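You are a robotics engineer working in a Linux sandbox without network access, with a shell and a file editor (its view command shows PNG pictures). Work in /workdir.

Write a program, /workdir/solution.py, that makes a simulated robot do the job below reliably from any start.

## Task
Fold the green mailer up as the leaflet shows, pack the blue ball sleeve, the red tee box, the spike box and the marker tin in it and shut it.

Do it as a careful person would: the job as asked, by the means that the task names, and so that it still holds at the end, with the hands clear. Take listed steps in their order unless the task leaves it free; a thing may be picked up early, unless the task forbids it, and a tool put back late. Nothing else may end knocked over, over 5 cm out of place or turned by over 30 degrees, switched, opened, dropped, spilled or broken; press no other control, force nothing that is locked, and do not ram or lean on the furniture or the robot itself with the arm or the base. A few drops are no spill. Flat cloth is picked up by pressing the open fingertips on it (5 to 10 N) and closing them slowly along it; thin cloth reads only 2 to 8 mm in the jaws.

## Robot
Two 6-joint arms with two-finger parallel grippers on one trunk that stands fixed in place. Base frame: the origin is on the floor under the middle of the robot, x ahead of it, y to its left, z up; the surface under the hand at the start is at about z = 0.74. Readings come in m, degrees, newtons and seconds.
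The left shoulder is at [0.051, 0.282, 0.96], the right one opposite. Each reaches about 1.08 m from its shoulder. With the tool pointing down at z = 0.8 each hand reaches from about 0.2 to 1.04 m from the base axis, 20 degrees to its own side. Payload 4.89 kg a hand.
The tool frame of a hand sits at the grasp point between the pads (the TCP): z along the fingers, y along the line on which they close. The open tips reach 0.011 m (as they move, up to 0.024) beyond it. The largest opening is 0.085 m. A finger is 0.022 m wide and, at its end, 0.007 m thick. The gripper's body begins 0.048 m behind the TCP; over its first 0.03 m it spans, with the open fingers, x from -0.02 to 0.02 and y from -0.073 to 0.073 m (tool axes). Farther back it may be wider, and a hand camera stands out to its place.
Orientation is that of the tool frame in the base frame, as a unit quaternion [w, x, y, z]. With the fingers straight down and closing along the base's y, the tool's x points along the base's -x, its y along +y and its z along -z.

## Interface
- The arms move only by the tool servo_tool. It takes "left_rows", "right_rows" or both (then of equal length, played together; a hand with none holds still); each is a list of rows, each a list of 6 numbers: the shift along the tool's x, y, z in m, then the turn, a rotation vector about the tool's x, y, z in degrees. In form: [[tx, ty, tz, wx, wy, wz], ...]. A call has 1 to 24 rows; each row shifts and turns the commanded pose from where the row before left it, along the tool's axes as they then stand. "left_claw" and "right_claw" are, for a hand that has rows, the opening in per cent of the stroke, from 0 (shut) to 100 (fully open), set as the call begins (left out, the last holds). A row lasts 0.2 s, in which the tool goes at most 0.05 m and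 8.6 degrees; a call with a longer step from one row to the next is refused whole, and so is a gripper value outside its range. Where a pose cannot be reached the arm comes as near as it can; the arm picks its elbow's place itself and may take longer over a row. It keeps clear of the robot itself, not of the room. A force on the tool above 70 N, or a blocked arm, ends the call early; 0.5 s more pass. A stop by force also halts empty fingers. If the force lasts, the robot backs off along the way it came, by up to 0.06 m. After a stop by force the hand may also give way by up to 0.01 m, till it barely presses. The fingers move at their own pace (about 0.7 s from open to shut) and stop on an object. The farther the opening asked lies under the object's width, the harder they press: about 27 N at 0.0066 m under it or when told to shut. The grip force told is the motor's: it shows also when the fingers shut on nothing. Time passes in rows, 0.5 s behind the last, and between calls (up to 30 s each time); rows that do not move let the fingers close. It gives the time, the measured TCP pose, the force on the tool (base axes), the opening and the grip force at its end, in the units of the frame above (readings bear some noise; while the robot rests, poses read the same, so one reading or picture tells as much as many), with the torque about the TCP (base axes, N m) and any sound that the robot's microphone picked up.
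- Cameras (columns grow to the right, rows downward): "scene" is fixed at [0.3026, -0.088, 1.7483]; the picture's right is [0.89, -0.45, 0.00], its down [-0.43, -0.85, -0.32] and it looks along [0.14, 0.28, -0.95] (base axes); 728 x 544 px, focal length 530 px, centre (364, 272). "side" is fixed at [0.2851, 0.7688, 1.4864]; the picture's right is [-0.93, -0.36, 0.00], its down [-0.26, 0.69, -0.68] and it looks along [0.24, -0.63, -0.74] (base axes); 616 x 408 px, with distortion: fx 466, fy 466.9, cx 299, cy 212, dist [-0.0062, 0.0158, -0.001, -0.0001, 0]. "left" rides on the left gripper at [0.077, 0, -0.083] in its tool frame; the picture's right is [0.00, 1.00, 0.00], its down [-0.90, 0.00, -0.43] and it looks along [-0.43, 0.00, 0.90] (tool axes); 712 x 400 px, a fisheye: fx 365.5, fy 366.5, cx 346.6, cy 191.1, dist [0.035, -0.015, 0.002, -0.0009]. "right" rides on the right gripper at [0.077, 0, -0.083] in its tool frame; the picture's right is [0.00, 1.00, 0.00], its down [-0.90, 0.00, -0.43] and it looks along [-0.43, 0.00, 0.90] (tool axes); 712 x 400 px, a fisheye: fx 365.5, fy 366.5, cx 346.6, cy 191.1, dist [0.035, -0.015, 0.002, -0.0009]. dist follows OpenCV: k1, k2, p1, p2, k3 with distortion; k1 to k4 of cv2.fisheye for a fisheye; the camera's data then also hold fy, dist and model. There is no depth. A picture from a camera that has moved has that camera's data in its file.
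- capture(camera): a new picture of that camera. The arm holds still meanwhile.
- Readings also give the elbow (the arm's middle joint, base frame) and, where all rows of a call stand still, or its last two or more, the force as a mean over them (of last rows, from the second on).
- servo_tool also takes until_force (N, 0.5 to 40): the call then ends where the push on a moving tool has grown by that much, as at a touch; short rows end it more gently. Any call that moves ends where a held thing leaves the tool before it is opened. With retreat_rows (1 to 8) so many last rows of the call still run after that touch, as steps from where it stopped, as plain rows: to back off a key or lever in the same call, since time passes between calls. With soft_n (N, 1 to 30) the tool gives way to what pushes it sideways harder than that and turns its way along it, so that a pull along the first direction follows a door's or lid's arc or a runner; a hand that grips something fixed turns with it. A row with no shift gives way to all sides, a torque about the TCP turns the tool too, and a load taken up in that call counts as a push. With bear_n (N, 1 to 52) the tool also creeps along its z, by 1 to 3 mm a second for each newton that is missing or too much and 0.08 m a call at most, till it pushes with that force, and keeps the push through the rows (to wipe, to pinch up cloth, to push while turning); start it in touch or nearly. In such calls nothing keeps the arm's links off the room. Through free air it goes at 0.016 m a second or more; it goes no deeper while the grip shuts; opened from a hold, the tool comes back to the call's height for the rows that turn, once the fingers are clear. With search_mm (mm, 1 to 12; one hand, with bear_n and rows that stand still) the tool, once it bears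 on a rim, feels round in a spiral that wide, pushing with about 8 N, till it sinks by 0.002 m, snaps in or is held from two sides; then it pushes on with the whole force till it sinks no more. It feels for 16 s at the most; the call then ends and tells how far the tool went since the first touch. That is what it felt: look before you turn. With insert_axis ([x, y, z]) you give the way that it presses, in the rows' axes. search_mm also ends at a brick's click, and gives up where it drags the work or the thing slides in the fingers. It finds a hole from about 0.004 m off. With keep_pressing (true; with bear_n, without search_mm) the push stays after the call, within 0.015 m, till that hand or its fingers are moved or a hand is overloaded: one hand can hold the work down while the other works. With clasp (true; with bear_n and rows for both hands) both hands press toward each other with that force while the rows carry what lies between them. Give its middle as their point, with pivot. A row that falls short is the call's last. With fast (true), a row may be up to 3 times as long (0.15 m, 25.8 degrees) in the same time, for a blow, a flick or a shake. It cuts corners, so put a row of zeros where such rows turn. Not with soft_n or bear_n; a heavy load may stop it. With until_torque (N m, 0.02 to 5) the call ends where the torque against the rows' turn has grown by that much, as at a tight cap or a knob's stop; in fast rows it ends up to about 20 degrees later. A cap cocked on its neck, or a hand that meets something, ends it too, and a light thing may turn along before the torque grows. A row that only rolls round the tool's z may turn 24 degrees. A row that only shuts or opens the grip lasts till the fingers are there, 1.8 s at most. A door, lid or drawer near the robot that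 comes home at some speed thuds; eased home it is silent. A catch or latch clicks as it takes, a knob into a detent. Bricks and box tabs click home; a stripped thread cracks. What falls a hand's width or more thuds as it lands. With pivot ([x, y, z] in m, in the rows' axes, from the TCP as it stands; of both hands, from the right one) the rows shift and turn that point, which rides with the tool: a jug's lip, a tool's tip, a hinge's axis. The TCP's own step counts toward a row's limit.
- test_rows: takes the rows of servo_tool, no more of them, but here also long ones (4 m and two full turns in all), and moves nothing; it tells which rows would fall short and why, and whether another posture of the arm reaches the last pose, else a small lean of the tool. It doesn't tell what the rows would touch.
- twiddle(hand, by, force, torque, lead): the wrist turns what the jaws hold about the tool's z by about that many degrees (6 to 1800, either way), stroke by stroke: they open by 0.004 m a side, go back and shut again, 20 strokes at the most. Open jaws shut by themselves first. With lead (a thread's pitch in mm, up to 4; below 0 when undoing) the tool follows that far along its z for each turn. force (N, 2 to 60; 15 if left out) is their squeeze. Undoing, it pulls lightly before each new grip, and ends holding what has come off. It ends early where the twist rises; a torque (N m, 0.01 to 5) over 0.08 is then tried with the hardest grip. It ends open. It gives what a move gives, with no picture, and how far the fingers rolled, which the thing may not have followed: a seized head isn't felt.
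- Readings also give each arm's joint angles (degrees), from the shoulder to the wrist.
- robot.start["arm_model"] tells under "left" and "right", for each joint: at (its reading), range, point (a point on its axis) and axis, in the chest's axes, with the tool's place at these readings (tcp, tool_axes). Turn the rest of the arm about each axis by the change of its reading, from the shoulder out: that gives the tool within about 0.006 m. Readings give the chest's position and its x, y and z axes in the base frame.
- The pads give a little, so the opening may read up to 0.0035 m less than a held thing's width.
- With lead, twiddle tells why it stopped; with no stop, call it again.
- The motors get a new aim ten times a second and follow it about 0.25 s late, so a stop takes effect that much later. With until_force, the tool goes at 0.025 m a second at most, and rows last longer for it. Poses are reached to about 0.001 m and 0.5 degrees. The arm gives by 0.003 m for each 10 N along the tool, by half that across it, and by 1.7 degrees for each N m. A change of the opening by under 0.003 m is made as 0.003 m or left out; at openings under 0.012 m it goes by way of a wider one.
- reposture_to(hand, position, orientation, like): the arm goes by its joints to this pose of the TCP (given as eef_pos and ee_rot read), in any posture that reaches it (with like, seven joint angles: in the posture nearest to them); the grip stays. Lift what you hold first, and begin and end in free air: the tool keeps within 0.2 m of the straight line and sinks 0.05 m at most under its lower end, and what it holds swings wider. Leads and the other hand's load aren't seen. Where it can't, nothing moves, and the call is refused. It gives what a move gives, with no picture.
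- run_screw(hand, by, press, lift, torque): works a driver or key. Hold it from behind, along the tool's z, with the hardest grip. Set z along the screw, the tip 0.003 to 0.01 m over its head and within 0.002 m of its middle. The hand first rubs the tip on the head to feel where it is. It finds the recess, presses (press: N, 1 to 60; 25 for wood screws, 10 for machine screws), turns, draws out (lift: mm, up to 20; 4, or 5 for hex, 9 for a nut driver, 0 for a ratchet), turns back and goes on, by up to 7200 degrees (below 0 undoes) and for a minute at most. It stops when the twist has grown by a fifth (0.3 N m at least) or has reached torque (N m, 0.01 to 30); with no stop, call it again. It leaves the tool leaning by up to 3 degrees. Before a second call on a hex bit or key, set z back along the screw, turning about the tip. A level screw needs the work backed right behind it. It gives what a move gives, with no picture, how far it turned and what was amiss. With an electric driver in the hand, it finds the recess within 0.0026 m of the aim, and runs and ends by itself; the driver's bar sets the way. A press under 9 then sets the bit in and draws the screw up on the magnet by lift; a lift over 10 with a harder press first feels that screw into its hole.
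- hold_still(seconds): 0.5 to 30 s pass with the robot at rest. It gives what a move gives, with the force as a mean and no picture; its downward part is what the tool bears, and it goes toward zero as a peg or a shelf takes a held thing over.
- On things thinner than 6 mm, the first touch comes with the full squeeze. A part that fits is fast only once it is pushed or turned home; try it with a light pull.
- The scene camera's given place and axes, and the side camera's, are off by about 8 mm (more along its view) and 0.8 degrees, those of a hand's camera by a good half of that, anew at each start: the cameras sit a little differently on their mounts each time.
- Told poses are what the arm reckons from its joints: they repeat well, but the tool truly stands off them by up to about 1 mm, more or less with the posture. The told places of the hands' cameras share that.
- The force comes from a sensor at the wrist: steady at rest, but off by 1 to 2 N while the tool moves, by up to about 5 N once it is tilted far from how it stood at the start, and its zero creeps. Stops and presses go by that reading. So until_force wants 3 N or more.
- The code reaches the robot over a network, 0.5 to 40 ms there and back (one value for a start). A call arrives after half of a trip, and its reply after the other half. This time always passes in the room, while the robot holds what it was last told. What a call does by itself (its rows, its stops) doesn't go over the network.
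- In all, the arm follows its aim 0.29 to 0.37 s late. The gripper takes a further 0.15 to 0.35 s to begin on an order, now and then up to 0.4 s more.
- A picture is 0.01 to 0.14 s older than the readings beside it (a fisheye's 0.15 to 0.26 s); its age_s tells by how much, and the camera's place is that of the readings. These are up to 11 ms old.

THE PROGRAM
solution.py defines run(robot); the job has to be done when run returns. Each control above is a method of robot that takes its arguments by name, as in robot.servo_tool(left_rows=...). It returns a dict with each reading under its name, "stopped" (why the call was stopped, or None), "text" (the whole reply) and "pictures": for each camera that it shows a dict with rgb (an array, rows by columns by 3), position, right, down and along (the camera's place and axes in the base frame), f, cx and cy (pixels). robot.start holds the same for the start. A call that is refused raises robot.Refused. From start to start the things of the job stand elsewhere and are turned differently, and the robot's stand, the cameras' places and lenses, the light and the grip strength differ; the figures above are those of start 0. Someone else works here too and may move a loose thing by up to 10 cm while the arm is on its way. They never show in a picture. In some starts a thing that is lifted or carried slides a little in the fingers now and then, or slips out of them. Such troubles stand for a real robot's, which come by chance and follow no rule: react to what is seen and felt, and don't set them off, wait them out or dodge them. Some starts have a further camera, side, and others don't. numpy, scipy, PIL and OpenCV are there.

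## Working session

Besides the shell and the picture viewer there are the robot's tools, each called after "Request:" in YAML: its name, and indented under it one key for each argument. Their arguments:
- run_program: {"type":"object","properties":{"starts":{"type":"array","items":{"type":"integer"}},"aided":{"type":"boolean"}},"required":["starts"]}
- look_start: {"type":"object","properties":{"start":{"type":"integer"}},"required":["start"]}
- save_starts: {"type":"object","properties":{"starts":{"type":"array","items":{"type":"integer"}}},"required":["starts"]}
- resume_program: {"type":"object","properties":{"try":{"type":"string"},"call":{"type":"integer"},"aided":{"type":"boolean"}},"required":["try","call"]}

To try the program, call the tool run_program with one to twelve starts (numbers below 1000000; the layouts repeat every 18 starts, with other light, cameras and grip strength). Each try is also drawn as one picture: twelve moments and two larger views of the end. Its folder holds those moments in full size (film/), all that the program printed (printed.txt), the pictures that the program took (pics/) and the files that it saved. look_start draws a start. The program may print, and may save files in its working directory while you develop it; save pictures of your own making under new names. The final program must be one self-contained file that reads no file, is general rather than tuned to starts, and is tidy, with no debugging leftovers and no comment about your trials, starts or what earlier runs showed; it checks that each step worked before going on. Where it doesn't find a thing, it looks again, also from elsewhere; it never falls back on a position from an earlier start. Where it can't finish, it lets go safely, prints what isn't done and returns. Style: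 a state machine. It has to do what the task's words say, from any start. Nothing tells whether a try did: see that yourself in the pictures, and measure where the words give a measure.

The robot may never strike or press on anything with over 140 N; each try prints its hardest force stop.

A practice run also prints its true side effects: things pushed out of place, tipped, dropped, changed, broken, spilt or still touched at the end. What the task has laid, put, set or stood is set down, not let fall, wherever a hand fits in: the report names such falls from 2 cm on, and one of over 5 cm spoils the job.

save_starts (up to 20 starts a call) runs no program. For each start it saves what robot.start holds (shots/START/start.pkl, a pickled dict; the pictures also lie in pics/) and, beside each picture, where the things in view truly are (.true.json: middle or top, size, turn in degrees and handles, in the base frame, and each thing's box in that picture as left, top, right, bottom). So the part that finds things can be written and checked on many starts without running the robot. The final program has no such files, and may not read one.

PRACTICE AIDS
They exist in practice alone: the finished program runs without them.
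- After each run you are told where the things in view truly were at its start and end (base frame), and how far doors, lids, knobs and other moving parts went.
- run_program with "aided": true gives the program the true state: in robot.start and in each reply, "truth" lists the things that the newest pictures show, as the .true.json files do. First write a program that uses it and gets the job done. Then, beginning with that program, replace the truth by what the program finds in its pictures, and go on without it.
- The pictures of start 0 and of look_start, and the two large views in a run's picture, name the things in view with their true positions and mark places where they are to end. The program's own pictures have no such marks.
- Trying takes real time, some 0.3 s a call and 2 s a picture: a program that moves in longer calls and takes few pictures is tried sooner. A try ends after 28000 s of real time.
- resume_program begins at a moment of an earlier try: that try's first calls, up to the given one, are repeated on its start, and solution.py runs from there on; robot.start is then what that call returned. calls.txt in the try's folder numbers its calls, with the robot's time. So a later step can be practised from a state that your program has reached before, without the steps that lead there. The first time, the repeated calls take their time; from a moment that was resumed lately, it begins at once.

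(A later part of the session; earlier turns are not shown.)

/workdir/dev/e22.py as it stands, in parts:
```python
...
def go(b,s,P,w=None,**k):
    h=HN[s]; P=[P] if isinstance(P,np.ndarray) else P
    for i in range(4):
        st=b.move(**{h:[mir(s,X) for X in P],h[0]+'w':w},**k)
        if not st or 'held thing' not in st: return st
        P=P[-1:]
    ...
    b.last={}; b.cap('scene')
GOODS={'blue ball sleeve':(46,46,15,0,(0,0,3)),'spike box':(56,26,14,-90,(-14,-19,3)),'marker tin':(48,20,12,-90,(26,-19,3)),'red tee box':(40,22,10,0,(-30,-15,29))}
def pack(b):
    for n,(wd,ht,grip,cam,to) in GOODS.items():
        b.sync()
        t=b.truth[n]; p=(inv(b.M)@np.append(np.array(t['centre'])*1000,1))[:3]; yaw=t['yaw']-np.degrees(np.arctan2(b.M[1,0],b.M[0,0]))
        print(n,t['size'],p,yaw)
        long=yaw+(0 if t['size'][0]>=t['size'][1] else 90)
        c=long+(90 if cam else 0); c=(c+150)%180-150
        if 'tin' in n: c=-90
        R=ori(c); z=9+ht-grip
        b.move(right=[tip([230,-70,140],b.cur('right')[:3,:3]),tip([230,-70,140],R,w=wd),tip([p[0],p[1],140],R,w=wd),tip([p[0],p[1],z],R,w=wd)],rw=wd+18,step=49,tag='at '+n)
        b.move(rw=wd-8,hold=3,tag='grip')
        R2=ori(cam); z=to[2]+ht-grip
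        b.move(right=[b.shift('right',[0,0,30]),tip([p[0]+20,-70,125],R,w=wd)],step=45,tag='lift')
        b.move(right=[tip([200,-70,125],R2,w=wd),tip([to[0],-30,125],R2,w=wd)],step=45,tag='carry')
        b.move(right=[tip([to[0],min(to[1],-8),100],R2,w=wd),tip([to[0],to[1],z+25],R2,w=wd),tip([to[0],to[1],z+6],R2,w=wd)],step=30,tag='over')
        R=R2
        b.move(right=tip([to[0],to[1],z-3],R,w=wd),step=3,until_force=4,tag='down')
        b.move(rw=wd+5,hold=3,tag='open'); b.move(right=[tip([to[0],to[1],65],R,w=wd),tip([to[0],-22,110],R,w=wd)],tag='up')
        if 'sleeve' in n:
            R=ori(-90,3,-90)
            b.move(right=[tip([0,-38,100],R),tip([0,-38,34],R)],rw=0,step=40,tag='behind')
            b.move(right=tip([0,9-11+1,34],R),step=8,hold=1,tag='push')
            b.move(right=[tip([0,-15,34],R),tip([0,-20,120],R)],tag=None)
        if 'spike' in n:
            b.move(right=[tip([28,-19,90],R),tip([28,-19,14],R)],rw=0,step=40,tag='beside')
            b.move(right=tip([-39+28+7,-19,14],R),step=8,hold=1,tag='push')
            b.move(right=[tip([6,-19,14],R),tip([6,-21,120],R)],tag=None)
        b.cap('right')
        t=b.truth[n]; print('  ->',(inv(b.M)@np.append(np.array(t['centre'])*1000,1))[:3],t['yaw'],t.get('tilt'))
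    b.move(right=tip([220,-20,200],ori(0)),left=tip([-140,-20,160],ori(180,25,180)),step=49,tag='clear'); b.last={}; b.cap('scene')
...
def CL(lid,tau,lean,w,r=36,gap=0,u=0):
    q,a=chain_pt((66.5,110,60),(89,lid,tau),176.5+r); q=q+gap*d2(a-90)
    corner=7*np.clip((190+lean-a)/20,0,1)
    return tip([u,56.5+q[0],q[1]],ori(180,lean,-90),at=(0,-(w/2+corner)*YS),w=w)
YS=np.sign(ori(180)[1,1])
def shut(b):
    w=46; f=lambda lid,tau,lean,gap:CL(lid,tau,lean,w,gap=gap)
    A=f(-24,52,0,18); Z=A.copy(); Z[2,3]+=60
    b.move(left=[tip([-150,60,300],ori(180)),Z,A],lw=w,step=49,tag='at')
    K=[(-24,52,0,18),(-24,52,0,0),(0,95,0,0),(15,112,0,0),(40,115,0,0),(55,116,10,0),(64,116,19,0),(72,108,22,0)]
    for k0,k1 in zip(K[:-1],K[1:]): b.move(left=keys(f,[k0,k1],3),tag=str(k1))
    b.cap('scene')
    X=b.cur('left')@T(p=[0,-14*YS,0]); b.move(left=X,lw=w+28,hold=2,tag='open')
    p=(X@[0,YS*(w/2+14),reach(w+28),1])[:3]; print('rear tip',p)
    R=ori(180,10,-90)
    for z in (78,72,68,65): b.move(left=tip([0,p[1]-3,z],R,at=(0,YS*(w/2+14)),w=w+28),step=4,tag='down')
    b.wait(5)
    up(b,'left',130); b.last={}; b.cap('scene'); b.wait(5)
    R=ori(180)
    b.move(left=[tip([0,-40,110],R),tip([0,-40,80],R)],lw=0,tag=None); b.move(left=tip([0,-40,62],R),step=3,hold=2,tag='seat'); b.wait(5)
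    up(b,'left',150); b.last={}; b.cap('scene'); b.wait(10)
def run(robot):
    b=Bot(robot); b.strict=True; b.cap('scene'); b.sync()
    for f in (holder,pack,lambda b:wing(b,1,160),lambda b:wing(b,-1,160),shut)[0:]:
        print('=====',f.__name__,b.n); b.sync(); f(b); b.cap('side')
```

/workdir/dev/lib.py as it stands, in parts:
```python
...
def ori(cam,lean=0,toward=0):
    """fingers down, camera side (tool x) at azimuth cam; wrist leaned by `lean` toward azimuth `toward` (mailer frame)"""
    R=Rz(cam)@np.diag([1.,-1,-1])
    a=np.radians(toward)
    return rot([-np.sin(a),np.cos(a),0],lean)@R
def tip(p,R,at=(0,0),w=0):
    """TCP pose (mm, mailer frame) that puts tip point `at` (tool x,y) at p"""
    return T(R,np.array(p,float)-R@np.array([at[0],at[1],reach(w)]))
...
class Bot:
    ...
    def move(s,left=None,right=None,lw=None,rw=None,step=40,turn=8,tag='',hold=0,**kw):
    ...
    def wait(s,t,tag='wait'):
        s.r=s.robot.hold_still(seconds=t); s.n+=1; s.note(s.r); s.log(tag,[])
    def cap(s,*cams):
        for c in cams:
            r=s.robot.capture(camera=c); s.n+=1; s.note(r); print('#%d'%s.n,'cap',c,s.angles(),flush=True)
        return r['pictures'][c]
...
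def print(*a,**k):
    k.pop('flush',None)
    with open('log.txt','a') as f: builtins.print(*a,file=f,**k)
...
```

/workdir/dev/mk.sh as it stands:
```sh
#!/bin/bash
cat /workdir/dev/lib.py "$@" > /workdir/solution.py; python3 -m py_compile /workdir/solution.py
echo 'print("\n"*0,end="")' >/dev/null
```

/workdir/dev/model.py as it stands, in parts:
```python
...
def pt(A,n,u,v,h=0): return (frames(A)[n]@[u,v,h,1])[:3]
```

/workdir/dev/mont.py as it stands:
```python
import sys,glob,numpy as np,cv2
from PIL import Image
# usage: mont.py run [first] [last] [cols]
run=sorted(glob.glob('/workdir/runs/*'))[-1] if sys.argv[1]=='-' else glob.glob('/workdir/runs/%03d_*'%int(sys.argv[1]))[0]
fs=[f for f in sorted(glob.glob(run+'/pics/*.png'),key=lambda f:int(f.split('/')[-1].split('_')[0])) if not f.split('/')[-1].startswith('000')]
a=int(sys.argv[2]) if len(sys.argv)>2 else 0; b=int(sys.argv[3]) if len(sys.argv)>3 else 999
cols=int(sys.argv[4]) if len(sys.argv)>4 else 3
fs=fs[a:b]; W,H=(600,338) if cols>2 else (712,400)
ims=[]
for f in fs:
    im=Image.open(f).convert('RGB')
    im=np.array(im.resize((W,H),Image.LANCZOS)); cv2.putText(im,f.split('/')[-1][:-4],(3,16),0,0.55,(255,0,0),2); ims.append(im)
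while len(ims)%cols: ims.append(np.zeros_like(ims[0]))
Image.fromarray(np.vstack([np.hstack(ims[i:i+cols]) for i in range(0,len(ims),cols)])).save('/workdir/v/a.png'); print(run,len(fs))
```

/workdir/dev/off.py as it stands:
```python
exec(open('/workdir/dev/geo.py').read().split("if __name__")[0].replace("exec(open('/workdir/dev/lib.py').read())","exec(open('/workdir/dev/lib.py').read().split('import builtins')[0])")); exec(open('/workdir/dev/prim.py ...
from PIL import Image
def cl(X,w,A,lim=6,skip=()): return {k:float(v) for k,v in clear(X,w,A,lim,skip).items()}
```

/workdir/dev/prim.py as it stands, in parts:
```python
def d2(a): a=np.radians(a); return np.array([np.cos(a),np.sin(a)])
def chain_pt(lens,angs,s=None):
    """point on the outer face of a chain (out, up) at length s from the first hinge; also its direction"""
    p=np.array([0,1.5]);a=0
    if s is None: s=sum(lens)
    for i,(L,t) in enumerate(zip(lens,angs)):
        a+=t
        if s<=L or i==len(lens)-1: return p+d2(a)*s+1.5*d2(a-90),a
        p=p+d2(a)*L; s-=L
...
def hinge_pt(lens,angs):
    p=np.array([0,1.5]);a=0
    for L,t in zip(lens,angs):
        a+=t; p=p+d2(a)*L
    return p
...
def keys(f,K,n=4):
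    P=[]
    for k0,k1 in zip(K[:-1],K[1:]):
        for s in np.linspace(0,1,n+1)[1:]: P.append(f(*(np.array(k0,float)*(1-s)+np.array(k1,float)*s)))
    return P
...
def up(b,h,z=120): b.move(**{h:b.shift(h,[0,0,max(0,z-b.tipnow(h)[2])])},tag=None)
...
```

```bash
cd /workdir/runs/043_start4; cut -c1-210 log.txt; cd ../../dev; python mont.py 43 0 99 3
```

```text
#1 cap scene B=91 F=90 lid=-26 tuck=52 eBR=90 eFR=90 oR=90 tR=81 iR=99 | -0 0 2 y-0 t0
===== holder 1
#4 top press t339 L [-103.5  -14.2   68.2] F[1.7 0.3 4.4] w56.0 g1 eBL=90 eFL=90 oL=90 tL=79 iL=100 | -0 0 2 y-0 t0
#6 off t343 R [118.1 -45.6 128.7] F[-0.4  1.  -0.6] w30.4 g0 | -0 0 1 y-0 t0 (l4)
#7 cap scene eBL=90 eFL=90 eFR=90 oL=90 oR=90 tL=79 tR=82 iL=100 iR=98 | -0 0 1 y-0 t0
#8 cap side | -0 0 1 y-0 t0
===== pack 8
blue ball sleeve [0.135, 0.046, 0.046] [215.  59.  32.] 70.99999999999999
#9 at blue ball sleeve t346 R [215.3  58.7  43.8] F[-0.1  0.5  0.3] w64.3 g0 eBR=90 | -0 0 1 y-0 t0 (l3)
#10 grip t348 R [215.2  58.7  40. ] F[-0.3  0.6  0.5] w45.2 g28 | -0 0 1 y-0 t0 (l4)
#11 lift t350 R [234.9 -70.9 125. ] F[-0.1  1.  -1.3] w45.2 g28 B=91 F=90 lid=-26 | -0 0 1 y-0 t0 (l4)
#12 carry t355 R [  0.5 -29.5 125.4] F[ 0.6  0.2 -1.4] w45.2 g28 tuck=52 | -0 0 1 y-0 t0 (l4) heard: click, click
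#13 over t357 R [ 0.4 -0.4 40.9] F[-0.1  0.5 -1.3] w45.2 g28 | -0 0 1 y-0 t0 (l4)
   STOP 14 stopped in row 3 (right hand): the force on the tool changed by as much as was asked; the commanded pose now lies on the row's line, as far along as the tool got
#14 down t358 R [ 0.4  0.  34. ] F[0.5 0.8 0. ] w45.2 g28 | -0 0 1 y-0 t0 stopped in row 3 (right hand): the force on the tool changed by as much as was asked; the commanded pose now lies on the row's line, as 
#15 open t360 R [ 0.3  0.  35. ] F[ 0.   0.7 -0.2] w50.8 g0 | -0 0 1 y-0 t0
#16 up t361 R [  0.5 -22.8 111.1] F[-0.1  0.7 -0.4] w50.8 g0 | -0 0 1 y-0 t0
#17 behind t365 R [  0.2 -38.   33.8] F[-0.2  0.3 -0.2] w0.0 g23 | -0 0 1 y-0 t0
#18 push t366 R [ 0.5 -1.5 34. ] F[-0.  -0.7  0.1] w0.0 g19 | -0 0 1 y-0 t0
#20 cap right | -0 0 1 y-0 t0
  -> [ 0. 32. 26.] 90.0 0
spike box [0.056, 0.04, 0.026] [348. -33.  22.] 70.99999999999999
#21 at spike box t373 R [348.9 -32.9  26.7] F[-0.3  0.5  1. ] w74.0 g0 | -0 0 1 y-0 t0
#22 grip t375 R [348.3 -33.7  22.3] F[-0.4  0.1  0.5] w56.0 g28 | -0 0 1 y-0 t0
#23 lift t377 R [367.9 -70.6 125.6] F[ 0.3  0.5 -0.5] w56.0 g28 | -0 0 1 y-0 t0
#24 carry t382 R [-14.1 -29.8 124.7] F[-0.5  0.6 -0.5] w56.0 g28 | -0 1 1 y-0 t0
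#25 over t383 R [-13.5 -19.5  20.7] F[ 0.5 -0.1  0.2] w56.0 g28 | -0 1 1 y-0 t0
   STOP 26 stopped in row 3 (right hand): the force on the tool changed by as much as was asked; the commanded pose now lies on the row's line, as far along as the tool got
#26 down t384 R [-13.4 -19.5  16.3] F[-0.2  0.7  1.1] w56.0 g28 | -0 1 1 y-0 t0 stopped in row 3 (right hand): the force on the tool changed by as much as was asked; the commanded pose now lies on the row's lin
#27 open t386 R [-13.4 -19.5  17.4] F[-0.2  0.3  0.6] w60.8 g0 | -0 1 1 y-0 t0
#28 up t388 R [-14.1 -21.9 110.4] F[-0.1  0.5 -0.3] w60.8 g0 | -0 1 1 y-0 t0
#29 beside t390 R [ 27.4 -19.2  13.7] F[ 0.5 -0.2  0.4] w0.0 g22 | -0 1 1 y-0 t0
#30 push t392 R [ -4.4 -18.8  13.2] F[0.4 0.1 0. ] w0.0 g21 | -0 1 1 y-0 t0
#32 cap right | -0 1 1 y-0 t0
  -> [-45. -19.  16.] -89.0 0
marker tin [0.048, 0.048, 0.02] [377.  52.  19.] 70.99999999999999
#33 at marker tin t396 R [376.6  51.6  20.4] F[-0.2  0.1  0.1] w66.4 g0 | -0 0 1 y-0 t0
#34 grip t398 R [376.4  50.9  16.3] F[-0.2  0.   2.7] w48.0 g28 | -0 0 1 y-0 t0
#35 lift t400 R [396.3 -71.3 124.2] F[ 0.   0.7 -0.3] w48.0 g28 | -0 0 1 y-0 t0
#36 carry t402 R [ 25.7 -31.2 123.7] F[0.4 0.4 0. ] w48.0 g28 | -0 0 1 y-0 t0 (l3)
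#37 over t404 R [ 25.4 -19.1  15.8] F[0.1 0.7 0.2] w48.0 g28 | -0 0 1 y-0 t0 (l3)
   STOP 38 stopped in row 3 (right hand): the force on the tool changed by as much as was asked; the commanded pose now lies on the row's line, as far along as the tool got
#38 down t406 R [ 25.6 -19.4  10.5] F[-0.2  1.   0.8] w48.0 g28 | -0 0 1 y-0 t0 (l3) stopped in row 3 (right hand): the force on the tool changed by as much as was asked; the commanded pose now lies on the row'
#39 open t407 R [ 25.7 -19.4  11.4] F[0.  0.7 0.5] w53.2 g0 | -0 0 1 y-0 t0 (l3)
#40 up t409 R [ 25.8 -21.8 111.7] F[ 0.2 -0.2 -0.2] w53.2 g0 | -0 0 1 y-0 t0 (l3)
#41 cap right | -0 0 1 y-0 t0
  -> [ 25. -18.  13.] -19.0 0
red tee box [0.082, 0.04, 0.022] [289.  33.  20.] 70.99999999999999
#42 at red tee box t412 R [288.9  33.3  24. ] F[-0.4  0.3  0.1] w58.4 g0 | -0 0 1 y-0 t0 (l3)
#43 grip t415 R [289.   33.3  20.7] F[-0.1  0.   0.3] w39.2 g28 | -0 0 1 y-0 t0 (l3)
#44 lift t416 R [309.5 -69.6 123.8] F[-0.4  0.7 -0.7] w39.2 g28 | -0 0 1 y-0 t0
#45 carry t421 R [-30.1 -30.7 125. ] F[0.7 0.2 0. ] w39.2 g28 | -0 0 1 y-0 t0 (l3)
#46 over t422 R [-29.6 -14.4  48.9] F[ 0.6 -0.9  4.3] w39.2 g28 | -0 0 1 y-0 t0
   STOP 47 stopped in row 2 (right hand): the force on the tool changed by as much as was asked; the commanded pose now lies on the row's line, as far along as the tool got
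#47 down t423 R [-29.6 -14.4  48.9] F[-0.1 -0.2  1.6] w39.2 g28 | -0 0 1 y-0 t0 stopped in row 2 (right hand): the force on the tool changed by as much as was asked; the commanded pose now lies on the row's lin
#48 open t425 R [-29.7 -14.7  49.6] F[ 0.3  0.1 -0.2] w45.2 g0 | -0 0 1 y-0 t0
#49 up t426 R [-30.2 -22.2 110.3] F[ 0.1  0.2 -0.4] w45.2 g0 | -0 0 1 y-0 t0
#50 cap right | -0 0 1 y-0 t0
  -> [-30. -16.  40.] 90.0 0
#51 clear t428 L [-142.1  -20.   166.1] F[ 1.6  1.8 -1. ] w56.0 g0 R [220.4 -19.1 202.5] F[-0.4  0.7 -0.5] w45.2 g0 | -0 0 1 y-0 t0
#52 cap scene lid=-26 tuck=52 eBL=90 eFL=90 oL=90 tL=80 tR=82 iL=99 | -0 0 1 y-0 t0
#53 cap side | -0 0 1 y-0 t0
===== <lambda> 53
#54 tuck t432 L [ -2.6  88.9 199.7] F[ 2.2  0.8 -0.7] w60.0 g0 B=90 | -0 0 1 y-0 t0
#55 pinch t434 L [ -0.1  91.5 194. ] F[ 1.1  0.1 -0.4] w2.7 g24 lid=-24 tuck=50 | -0 4 1 y-0 t0
#57 wing t440 R [ 53.3  66.3 138.9] F[ 1.6  0.7 -0.7] w0.0 g24 wR=156 eBR=90 eFR=90 oR=90 iR=98 | -1 5 2 y-0 t0
#58 wait t449 | -0 5 2 y-0 t0 (r3)
#59 off t452 R [220.5 -18.9 240.5] F[ 0.1  0.4 -0.7] w0.0 g23 wR=92 | -0 5 2 y-0 t0
#60 open t454 L [ -1.   90.9 195.6] F[ 1.9  0.7 -1.4] w40.0 g0 | -0 5 1 y-0 t0
#61 away t456 L [-219.4  -19.3  284.1] F[2.  1.4 0.5] w40.0 g0 | -0 5 1 y-0 t0
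#62 cap side | -0 5 1 y-0 t0
===== <lambda> 62
#63 tuck t459 R [  2.2  89.2 197.3] F[ 1.1  1.4 -1.4] w60.4 g0 | -0 0 1 y-0 t0
#64 pinch t461 R [ -0.1  91.6 191.9] F[ 1.   1.  -1.6] w2.7 g24 | -0 3 2 y-0 t0
#66 wing t468 L [-54.4  65.8 141.6] F[ 1.  -0.3 -0.8] w0.0 g23 wL=156 | -0 4 1 y-0 t0 (r4)
#67 wait t477 | -0 4 1 y-0 t0 (r3)
#68 off t481 L [-221.   -19.6  243.1] F[0.8 0.7 0.9] w0.0 g24 wL=93 | -0 3 2 y-0 t0
#69 open t483 R [  0.4  91.1 193.4] F[ 0.5  1.5 -1.5] w40.0 g0 | -0 3 1 y-0 t0
#70 away t485 R [219.9 -18.3 281.9] F[ 0.   0.5 -0.6] w40.0 g0 | -0 3 1 y-0 t0
#71 cap side | -0 3 1 y-0 t0
===== shut 71
#72 at t487 L [ -0.5 135.3 210.1] F[1.6 0.1 0.9] w46.0 g0 | -0 0 1 y-0 t0
#73 (-24, 52, 0, 0) t489 L [ -0.8 119.3 201.9] F[1.1 1.2 0.1] w46.0 g0 | -0 0 1 y-0 t0
#74 (0, 95, 0, 0) t490 L [ -0.6  48.4 179.6] F[0.9 0.9 3. ] w46.0 g1 lid=2 tuck=87 | -0 0 1 y-0 t0
#75 (15, 112, 0, 0) t491 L [ -0.7  23.  158.5] F[ 1.2 -0.7  6.1] w46.4 g2 F=90 lid=17 tuck=105 | -0 0 1 y-0 t0
#76 (40, 115, 0, 0) t492 L [ -1.   -6.2 124.6] F[1.4 0.7 3.4] w46.7 g2 lid=38 | -1 6 1 y-0 t0
#77 (55, 116, 10, 0) t494 L [ -0.8 -16.9 105.9] F[ 3.2 -2.4  6. ] w47.6 g4 lid=53 | -1 6 1 y-0 t0
#78 (64, 116, 19, 0) t495 L [ -0.9 -19.9  97.7] F[ 1.5  2.5 14.2] w49.2 g12 lid=57 | -1 7 1 y-0 t0
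#79 (72, 108, 22, 0) t498 L [ -0.5 -21.8  95.1] F[ 0.7 11.8 32.7] w52.0 g28 | -0 5 1 y-0 t0
#80 cap scene | -0 5 1 y-0 t0
#81 open t499 L [ -1.1 -43.3  80.4] F[1.2 0.3 1.7] w74.8 g1 lid=66 tuck=80 | -0 -3 1 y-0 t0
rear tip [ 0.  -8.4 91.3]
#82 down t500 L [ -1.1 -47.4  74.8] F[0.6 0.2 3.4] w74.8 g2 lid=78 tuck=60 | -0 -3 1 y-0 t0
#83 down t501 L [ -1.  -48.   68.4] F[ 1.8 -0.5  2.9] w74.4 g0 lid=84 | -0 -3 1 y-0 t0
#84 down t502 L [ -1.  -47.6  66.5] F[ 1.4 -0.1  7.4] w75.2 g2 tuck=54 | -0 -3 1 y-0 t0
#85 down t502 L [ -0.7 -46.7  65.7] F[ 0.8  1.  10. ] w76.0 g4 lid=86 tuck=51 | -0 -3 1 y-0 t0
#86 wait t508 | -0 -3 1 y-0 t0 (l9)
#88 cap scene F=91 lid=54 tuck=52 wL=92 wR=92 eFL=90 eFR=90 tL=80 tR=82 iL=99 | -0 -3 1 y-0 t0
#89 wait t514 | -0 -3 1 y-0 t0
#91 seat t519 L [ -0.6 -40.5  72.2] F[ 0.7 -5.4 21.8] w0.0 g19 B=91 lid=87 tuck=33 | -0 8 1 y-0 t0
#92 wait t524 tuck=30 | -0 8 1 y-0 t0 (l22)
#94 cap scene F=91 lid=54 tuck=47 wL=92 wR=92 eFL=90 eFR=90 tL=81 tR=82 iL=99 | -0 8 1 y-0 t0
#95 wait t536 | -0 8 1 y-0 t0
#96 cap side | -0 8 1 y-0 t0
/workdir/runs/043_start4 15
```

View /workdir/v/a.png

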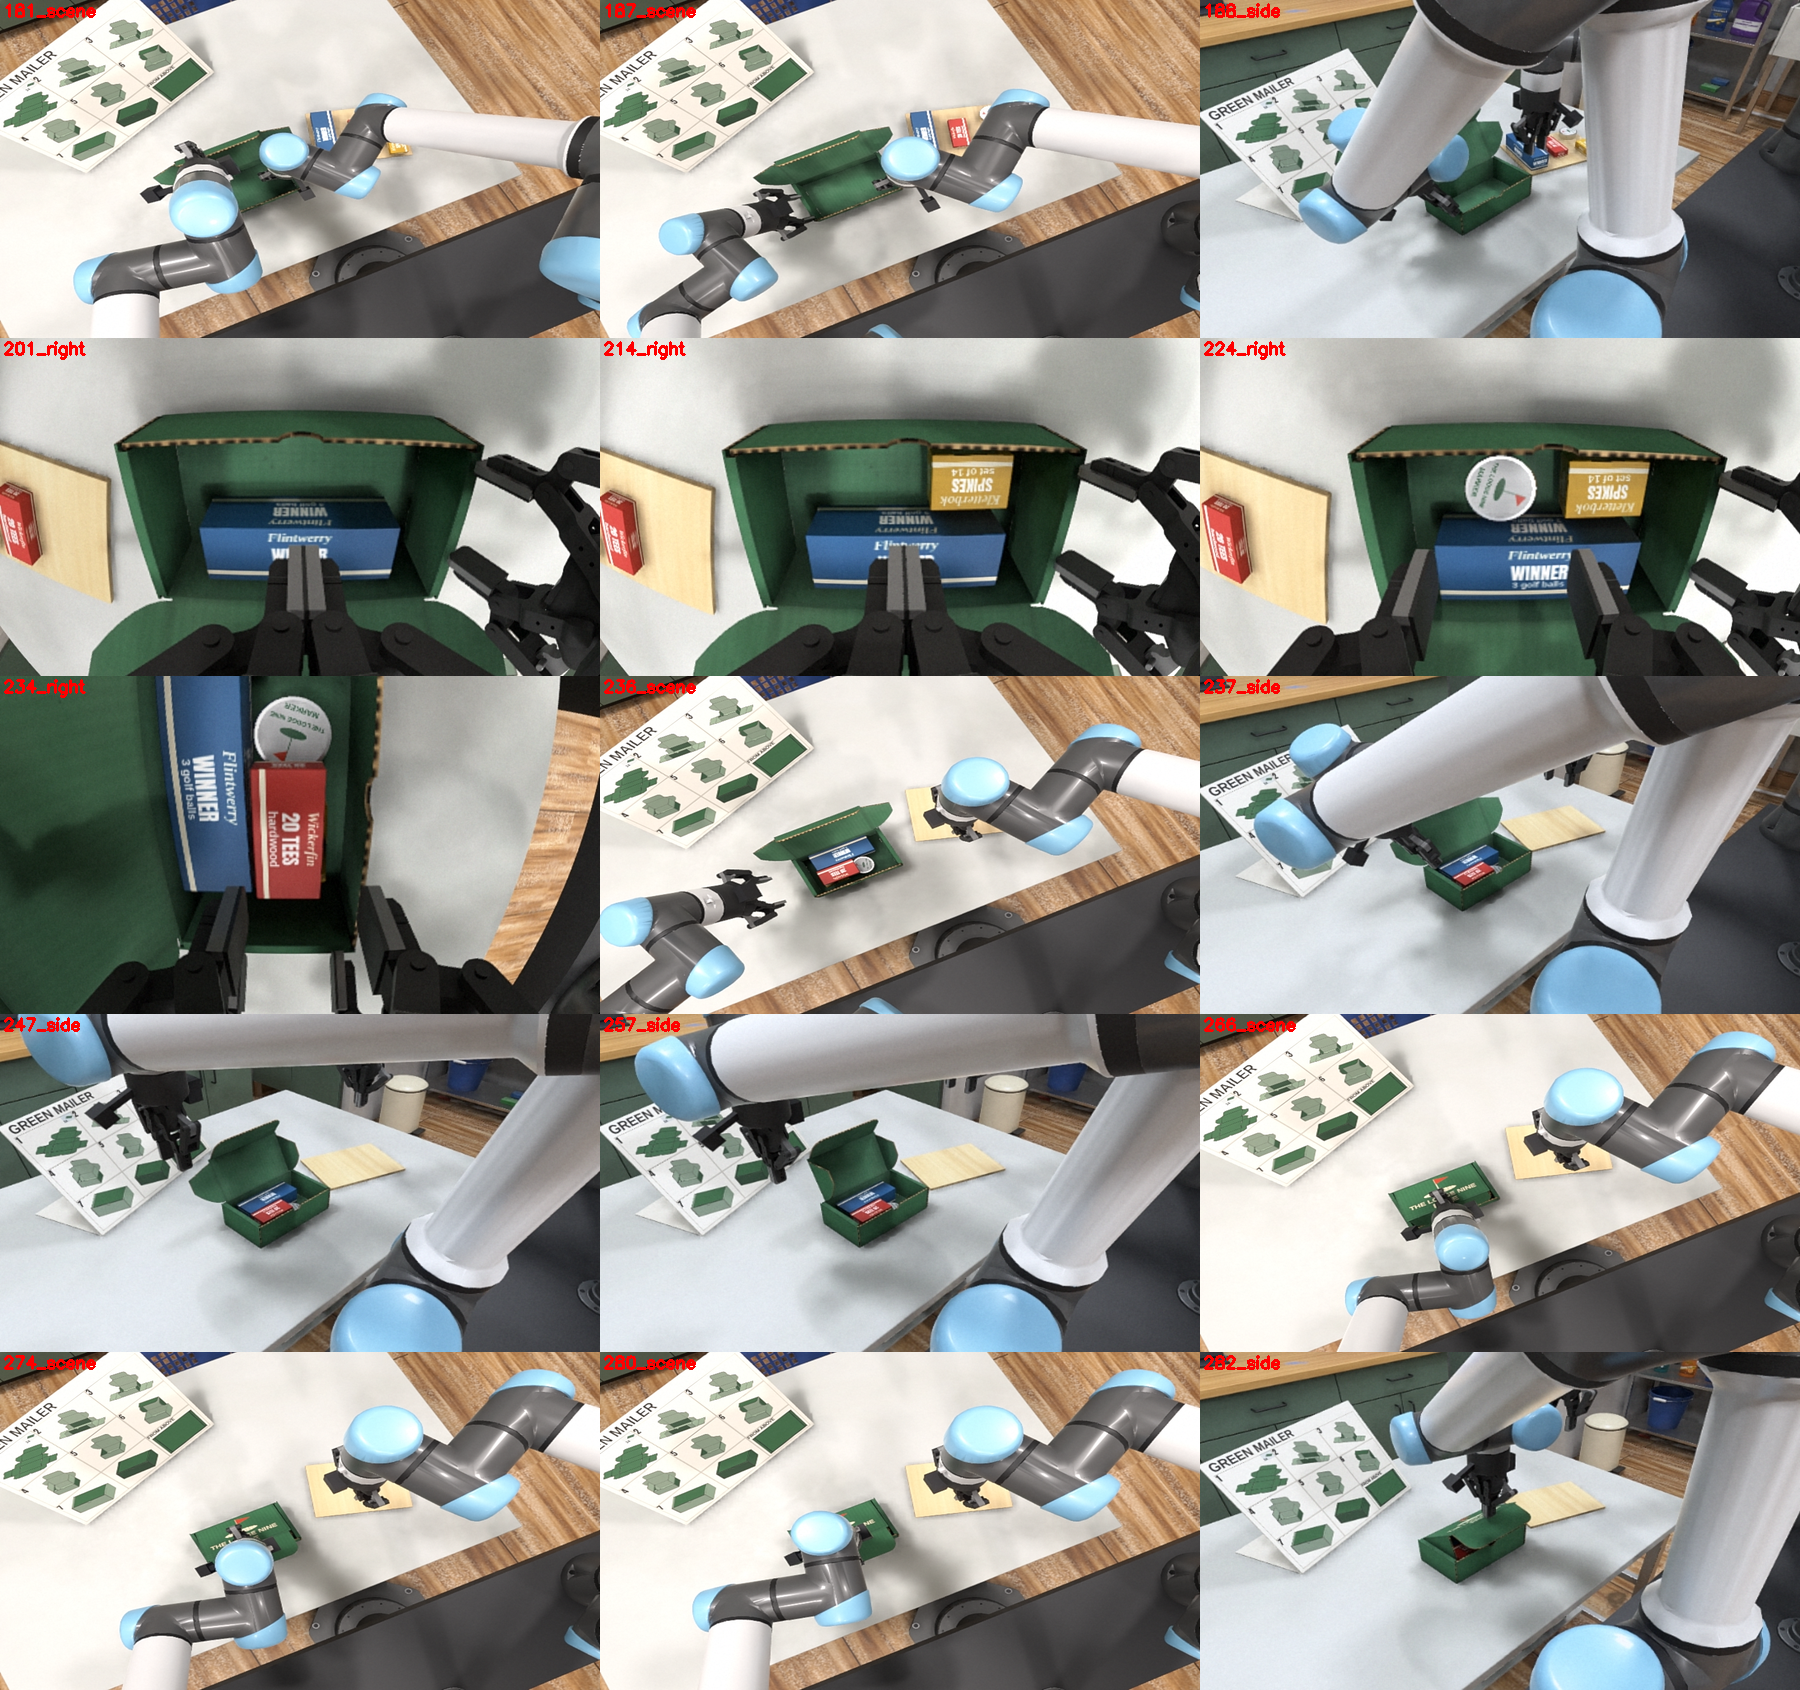

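```bash
cd /workdir/dev; python - <<'E'
s=open('e22.py').read()
i=s.index("def shut(b)"); j=s.index("def run(robot)")
new='''def V2(lid,tau,lean,w):
    C=hinge_pt((66.5,110),(90,lid)); al=90+lid; at=al+tau
    r1,r2=np.linalg.solve(np.array([-d2(at),-d2(al)]).T,w*d2(lean)-1.5*d2(al-90)+1.5*d2(at-90))
    q=C+r1*d2(at)+1.5*d2(at-90)+w/2*d2(lean)
    return tip([0,56.5+q[0],q[1]],ori(180,lean,-90),w=w),r1,r2
def RP(lid,r,lean,w):
    q,a=chain_pt((66.5,110),(90,lid),66.5+r)
    return tip([0,56.5+q[0],q[1]],ori(180,lean,-90),at=(0,YS*w/2),w=w)
def shut(b):
    w=38; f=lambda lid,tau,lean,gap:CL(lid,tau,lean,w,gap=gap)
    A=f(-24,52,0,18); Z=A.copy(); Z[2,3]+=60
    b.move(left=[tip([-150,60,300],ori(180)),Z,A],lw=w-2,step=49,tag='at')
    b.move(left=keys(f,[(-24,52,0,18),(-24,52,0,0),(0,95,0,0)],4),tag='first')
    f=lambda *a:V2(*a,w)[0]
    K=[(15,112,0),(30,120,0),(45,124,8),(55,124,17),(63,124,25)]
    b.move(left=f(*K[0]),step=10,tag='V')
    for k0,k1 in zip(K[:-1],K[1:]): go(b,1,[],tag=None) if 0 else b.move(left=keys(f,[k0,k1],3),tag=str(k1))
    b.cap('side')
    r=110-V2(*K[-1],w)[2]
    for ww in (46,56,78): b.move(left=RP(64,r,25,ww),lw=ww,step=3,tag='open%d'%ww)
    b.cap('side')
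    f=lambda lid,lean:RP(lid,r,lean,78)
    for k0,k1 in (((64,25),(75,18)),((75,18),(85,12)),((85,12),(91,10))): b.move(left=keys(f,[k0,k1],3),tag='down')
    b.wait(5)
    up(b,'left',130); b.last={}; b.cap('scene'); b.wait(5); b.cap('side')
    R=ori(180)
    b.move(left=[tip([0,-40,110],R),tip([0,-40,80],R)],lw=0,tag=None); b.move(left=tip([0,-40,64],R),step=3,hold=2,tag='seat'); b.wait(5)
    up(b,'left',150); b.last={}; b.cap('scene'); b.wait(10); b.cap('left')
'''
s=s[:i]+new+s[j:]
s=s.replace("'red tee box':(40,22,10,0,(-30,-15,29))","'red tee box':(40,22,7,0,(-34,-15,33))")
s=s.replace("        b.cap('right')\n","")
open('e22.py','w').write(s)
exec(open('off.py').read()); exec(s)
for k in [(15,112,0),(30,120,0),(45,124,8),(55,124,17),(63,124,25)]:
    X,r1,r2=V2(*k,38); print(k,round(r1),round(r2),X[:3,3],cl(X,38,dict(B=90,F=90,lid=k[0],tuck=k[1],wL=92,wR=92,oR=90,oL=90,tL=81,tR=81,iL=99,iR=99,eBL=90,eBR=90,eFL=90,eFR=90)),pt(dict(B=90,lid=k[0],tuck=k[1]),'tuck',0,293))
for l,le in ((64,25),(75,18),(85,12),(90,10)):
    print(l,cl(RP(l,73,le,78),78,dict(B=90,F=90,lid=l,tuck=100,wL=92,wR=92,oR=90,oL=90,tL=81,tR=81,iL=99,iR=99,eBL=90,eBR=90,eFL=90,eFR=90),12))
print(CL(0,95,0,38)[:3,3])
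E
./mk.sh model.py prim.py side.py e22.py
```

```text
(15, 112, 0) 37 22 [  0.   16.3 175.6] {'pad+:lid': 0.0, 'pad-:tuck': -0.0} [  0.  -19.9 138.1]
(30, 120, 0) 35 35 [  0.    1.5 156. ] {'pad+:lid': 0.0, 'pad-:tuck': -0.0} [  0.  -28.5 111.3]
(45, 124, 8) 34 41 [  0.  -13.5 137.9] {'pad+:lid': 0.0, 'pad-:tuck': -0.0} [  0.  -32.7  86.9]
(55, 124, 17) 33 41 [  0.  -24.1 125. ] {'pad+:lid': 0.0, 'pad-:tuck': -0.0} [  0.  -34.7  71.1]
(63, 124, 25) 33 41 [  0.  -31.3 113.2] {'pad+:lid': 0.0, 'pad-:tuck': -0.0} [  0.  -34.2  58.4]
64 {'pad+:lid': 0.0}
75 {'pad+:lid': 0.0}
85 {'pad+:lid': 0.0}
90 {'pad+:lid': 0.0}
[  0.   44.7 199.6]
```

Request:
resume_program:
  try: "042_start4"
  call: 146
  aided: true

```text
start 4: the program ran to its end; ended at 540 s after 95 calls; force stops 0; side effects: prize box lid is still touched; prize box flap is still touched; picture: runs/044_start4/film.png
truly, at the start (base frame, m): green mailer middle [0.429, 0.252, 0.741], turned -90.0 degrees; blue ball sleeve middle [0.549, -0.045, 0.772], turned -19.0 degrees; green mailer inside top [0.433, 0.252, 0.743], turned -90.0 degrees; red tee box middle [0.524, -0.119, 0.76], turned -19.0 degrees; spike box middle [0.457, -0.178, 0.762], turned -19.0 degrees; marker tin middle [0.543, -0.207, 0.759], turned -19.0 degrees; prize goods board middle [0.524, -0.119, 0.744], turned -19.0 degrees; green mailer back wall middle [0.519, 0.252, 0.741], turned to -0.0 degrees (shut 90.0, open 0.0); green mailer right back ear middle [0.518, 0.13, 0.741], turned to 0.0 degrees (shut 90.0, open 0.0); green mailer lid middle [0.608, 0.253, 0.741], turned to -0.0 degrees (shut 90.0, open 0.0); green mailer right lid wing middle [0.608, 0.138, 0.741], turned to 0.0 degrees (shut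 90.0, open 0.0); green mailer right outer wall middle [0.43, 0.118, 0.741], turned to -0.0 degrees (shut 90.0, open 0.0); green mailer right wall top middle [0.43, 0.081, 0.741], turned to 0.0 degrees (shut 90.0, open 0.0); green mailer left back ear middle [0.517, 0.375, 0.741], turned to 0.0 degrees (shut 90.0, open 0.0); green mailer tuck flap middle [0.692, 0.253, 0.741], turned to -0.0 degrees (shut 90.0, open 0.0); green mailer right inner wall middle [0.43, 0.044, 0.741], turned to 0.0 degrees (shut 90.0, open 0.0)
truly, at the end (base frame, m): green mailer middle [0.426, 0.169, 0.742], turned -90.0 degrees; blue ball sleeve middle [0.458, 0.171, 0.766], turned 90.0 degrees; red tee box middle [0.415, 0.205, 0.78], turned 90.0 degrees; marker tin middle [0.411, 0.143, 0.753], turned -19.0 degrees; green mailer tuck flap middle [0.455, 0.169, 0.915], turned to 96.2 degrees (shut 90.0, open 0.0); green mailer lid middle [0.484, 0.169, 0.863], turned to -0.3 degrees (shut 90.0, open 0.0); green mailer left lid wing middle [0.459, 0.257, 0.864], turned to 93.1 degrees (shut 90.0, open 0.0); green mailer right lid wing middle [0.46, 0.081, 0.864], turned to 93.2 degrees (shut 90.0, open 0.0); green mailer back wall middle [0.483, 0.169, 0.775], turned to 89.4 degrees (shut 90.0, open 0.0); green mailer left wall top middle [0.426, 0.267, 0.809], turned to 80.7 degrees (shut 90.0, open 0.0); green mailer right wall top middle [0.427, 0.071, 0.809], turned to 82.2 degrees (shut 90.0, open 0.0); green mailer front wall middle [0.37, 0.169, 0.775], turned to 90.7 degrees (shut 90.0, open 0.0); green mailer left inner wall middle [0.426, 0.263, 0.777], turned to 98.6 degrees (shut 90.0, open 0.0); green mailer right inner wall middle [0.427, 0.075, 0.776], turned to 97.1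 degrees (shut 90.0, open 0.0); green mailer left outer wall middle [0.426, 0.27, 0.775], turned to 89.7 degrees (shut 90.0, open 0.0); green mailer right outer wall middle [0.427, 0.068, 0.775], turned to 89.6 degrees (shut 90.0, open 0.0)
truly, parts that move: green mailer back wall turns from 90 (shut) to 0 (open) degrees: -0 at the start, -0 to 91.1 on the way, 89.4 at the end; green mailer right back ear turns from 90 (shut) to 0 (open) degrees: 0 at the start, 0 to 89.5 on the way, 89.5 at the end; green mailer lid turns from 90 (shut) to 0 (open) degrees: -0 at the start, -25.6 to 80.6 on the way, -0.3 at the end; green mailer right lid wing turns from 90 (shut) to 0 (open) degrees: 0 at the start, 0 to 157.1 on the way, 93.2 at the end; green mailer right outer wall turns from 90 (shut) to 0 (open) degrees: -0 at the start, -0 to 89.7 on the way, 89.6 at the end; green mailer right wall top turns from 90 (shut) to 0 (open) degrees: 0 at the start, 0 to 82.2 on the way, 82.2 at the end; green mailer left back ear turns from 90 (shut) to 0 (open) degrees: 0 at the start, 0 to 89.5 on the way, 89.5 at the end; green mailer tuck flap turns from 90 (shut) to 0 (open) degrees: -0 at the start, -0 to 120.2 on the way, 96.2 at the end
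```

```bash
cd /workdir/runs/044_start4; sed -n '/^red tee/,$p' log.txt | cut -c1-190; cd ../../dev; python mont.py 44 -6 99 3
```

```text
red tee box [0.082, 0.04, 0.022] [288.  33.  20.] 70.99999999999999
#39 at red tee box t411 R [288.4  33.8  26.8] F[0.5 0.1 0.4] w58.4 g0 | -0 0 1 y-0 t0 (l3)
#40 grip t413 R [288.1  33.2  23.6] F[0.3 0.2 0.1] w39.2 g28 | -0 0 1 y-0 t0 (l3)
#41 lift t414 R [308.3 -70.  124. ] F[ 0.   1.1 -0.6] w39.2 g28 | -0 0 1 y-0 t0
#42 carry t419 R [-34.2 -30.9 125.4] F[ 0.6  0.6 -0.8] w39.2 g27 | -0 0 1 y-0 t0
#43 over t420 R [-33.6 -14.9  54.3] F[-0.1  0.3  0.3] w39.2 g28 | -0 0 1 y-0 t0
   STOP 44 stopped in row 3 (right hand): the force on the tool changed by as much as was asked; the commanded pose now lies on the row's line, as far along as the tool got
#44 down t422 R [-33.7 -15.   49.1] F[0.8 0.1 2. ] w39.2 g28 | -0 0 1 y-0 t0 stopped in row 3 (right hand): the force on the tool changed by as much as was asked; the commanded pose now lies
#45 open t424 R [-33.7 -14.9  50. ] F[0.4 0.8 0.4] w45.2 g0 | -0 0 1 y-0 t0
#46 up t425 R [-34.  -22.5 110.2] F[ 0.1  0.3 -0.6] w45.2 g0 | -0 0 1 y-0 t0
  -> [-34. -15.  40.] 90.0 0
#47 clear t427 L [-142.   -20.3  166.7] F[ 1.7  1.1 -0.4] w56.0 g0 R [219.4 -19.9 202.4] F[-0.3  0.5 -0.2] w45.2 g0 | -0 0 1 y-0 t0
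#48 cap scene F=90 lid=-26 tuck=52 eBL=90 oL=90 tL=80 tR=82 iL=99 | -0 0 1 y-0 t0
#49 cap side | -0 0 1 y-0 t0
===== <lambda> 49
#50 tuck t430 L [ -2.5  89.2 199.1] F[ 1.4  0.1 -0.9] w60.0 g0 B=90 eBR=90 | -0 0 1 y-0 t0
#51 pinch t433 L [ -0.1  91.2 193.7] F[ 2.3 -0.6 -0.9] w2.7 g24 | -1 2 1 y-0 t0
#53 wing t440 R [ 52.8  67.4 138.3] F[ 1.2 -0.2 -0.3] w0.0 g23 wR=157 eFR=90 oR=90 iR=98 | -1 3 2 y-0 t0 (l3)
#54 wait t449 lid=-24 tuck=51 | -0 3 2 y-0 t0 (l3)
#55 off t452 R [220.1 -18.4 239.6] F[ 0.3  0.8 -0.8] w0.0 g24 wR=93 | -1 3 2 y-0 t0 (l3)
#56 open t454 L [ -1.1  90.5 195.6] F[ 1.6  1.  -1.7] w40.0 g0 | -1 3 1 y-0 t0
#57 away t456 L [-219.7  -20.1  284.6] F[2.1 0.9 0.6] w40.0 g0 | -1 3 1 y-0 t0
#58 cap side | -1 3 1 y-0 t0
===== <lambda> 58
#59 tuck t459 R [  1.4  89.7 196.7] F[ 0.8  1.5 -1.4] w60.4 g0 | -0 0 1 y-0 t0
#60 pinch t462 R [ -0.7  92.  192.3] F[ 0.5  0.9 -1.4] w2.7 g23 | 1 3 1 y-0 t0
#62 wing t468 L [-53.3  66.5 141.4] F[ 1.9 -1.5  0.3] w0.0 g24 lid=-22 tuck=49 wL=157 | 1 4 1 y-0 t0 (r4)
#63 wait t477 | -0 4 2 y-0 t0 (r3)
#64 off t480 L [-220.   -19.5  242.6] F[1.5 0.7 0.7] w0.0 g23 wL=93 | 1 4 2 y-0 t0 (r3)
#65 open t482 R [ -0.2  90.6 194.4] F[ 1.3  1.4 -1.7] w40.0 g0 | 1 4 1 y-0 t0
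#66 away t484 R [219.7 -18.8 282.2] F[-0.6  0.7  0.1] w40.0 g0 | 1 4 1 y-0 t0
#67 cap side | 1 4 1 y-0 t0
===== shut 67
#68 at t487 L [ -0.  131.7 210.1] F[1.3 1.4 0.6] w36.0 g0 | -0 0 1 y-0 t0
#69 first t489 L [ -0.2  44.2 179.9] F[1.7 0.3 3.9] w36.0 g0 lid=0 tuck=88 | -0 0 1 y-0 t0
#70 V t490 L [  0.   15.9 156.4] F[ 0.9 -1.   4.4] w36.4 g1 lid=18 tuck=107 | -0 0 1 y-0 t0
#71 (30, 120, 0) t492 L [  0.1  -0.3 137. ] F[ 1.6 -2.2  5.9] w36.4 g1 lid=31 tuck=116 | -0 0 1 y-0 t0
#72 (45, 124, 8) t493 L [  0.1 -10.6 120. ] F[ 2.7 -2.3  6.5] w37.6 g4 lid=41 tuck=120 | -0 0 1 y-0 t0
#73 (55, 124, 17) t494 L [ -0.2 -18.5 107.2] F[ 1.7 -2.6  4.7] w38.0 g4 lid=51 | -1 0 1 y-0 t0
#74 (63, 124, 25) t495 L [ -0.6 -22.4  96.2] F[ 0.5 -1.8  3.1] w37.6 g4 lid=59 | -1 1 1 y-0 t0
#75 cap side | -1 1 1 y-0 t0
#76 open46 t497 L [ -0.4 -25.9  93.9] F[2.4 0.7 3.1] w47.2 g2 tuck=106 | -1 3 1 y-0 t0
#77 open56 t499 L [ -0.7 -30.3  91.4] F[2.3 1.3 2.2] w56.4 g2 | -1 2 1 y-0 t0
#78 open78 t501 L [ -0.5 -39.9  88.5] F[1.1 2.1 4.6] w81.2 g8 lid=57 tuck=71 | -0 2 1 y-0 t0
#79 cap side | -0 2 1 y-0 t0
#80 down t503 L [ -0.4 -46.1  87.3] F[ 0.4  1.3 13.2] w86.3 g29 lid=61 tuck=59 | -0 1 1 y-0 t0
#81 down t504 L [ -0.3 -46.8  89. ] F[-1.7  1.  29.1] w87.2 g29 tuck=56 | -0 1 1 y-0 t0
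#82 down t505 L [ -0.3 -47.4  88.3] F[-3.8 -3.  39. ] w87.6 g29 | -0 1 2 y-0 t0
#83 wait t511 | -0 1 2 y1 t0 (l38)
#85 cap scene B=91 F=90 lid=44 tuck=69 wL=93 wR=93 eFR=90 tL=80 tR=82 iL=99 | -0 -16 1 y-0 t0
#86 wait t518 | -0 -16 1 y-0 t0 (l8)
#87 cap side | -0 -16 1 y-0 t0
#89 seat t522 L [  0.2 -30.6  99.2] F[-0.6 11.6 33.9] w88.0 g29 lid=79 tuck=54 iR=97 | -0 -11 25 y-0 t25
#90 wait t528 lid=81 | 1 -12 27 y-0 t27 (l35)
   STOP 91 stopped in row 2 (left hand): the held thing left the tool; the commanded pose is now the measured one
#92 cap scene B=88 F=91 lid=4 tuck=102 wL=93 wR=93 tL=81 tR=82 iL=99 iR=97 | -0 -69 2 y-0 t1
#93 wait t540 lid=-0 tuck=96 eBL=90 | -0 -72 1 y-0 t0
#94 cap left | -0 -72 1 y-0 t0
#95 cap side | -0 -72 2 y-0 t0
/workdir/runs/044_start4 6
```

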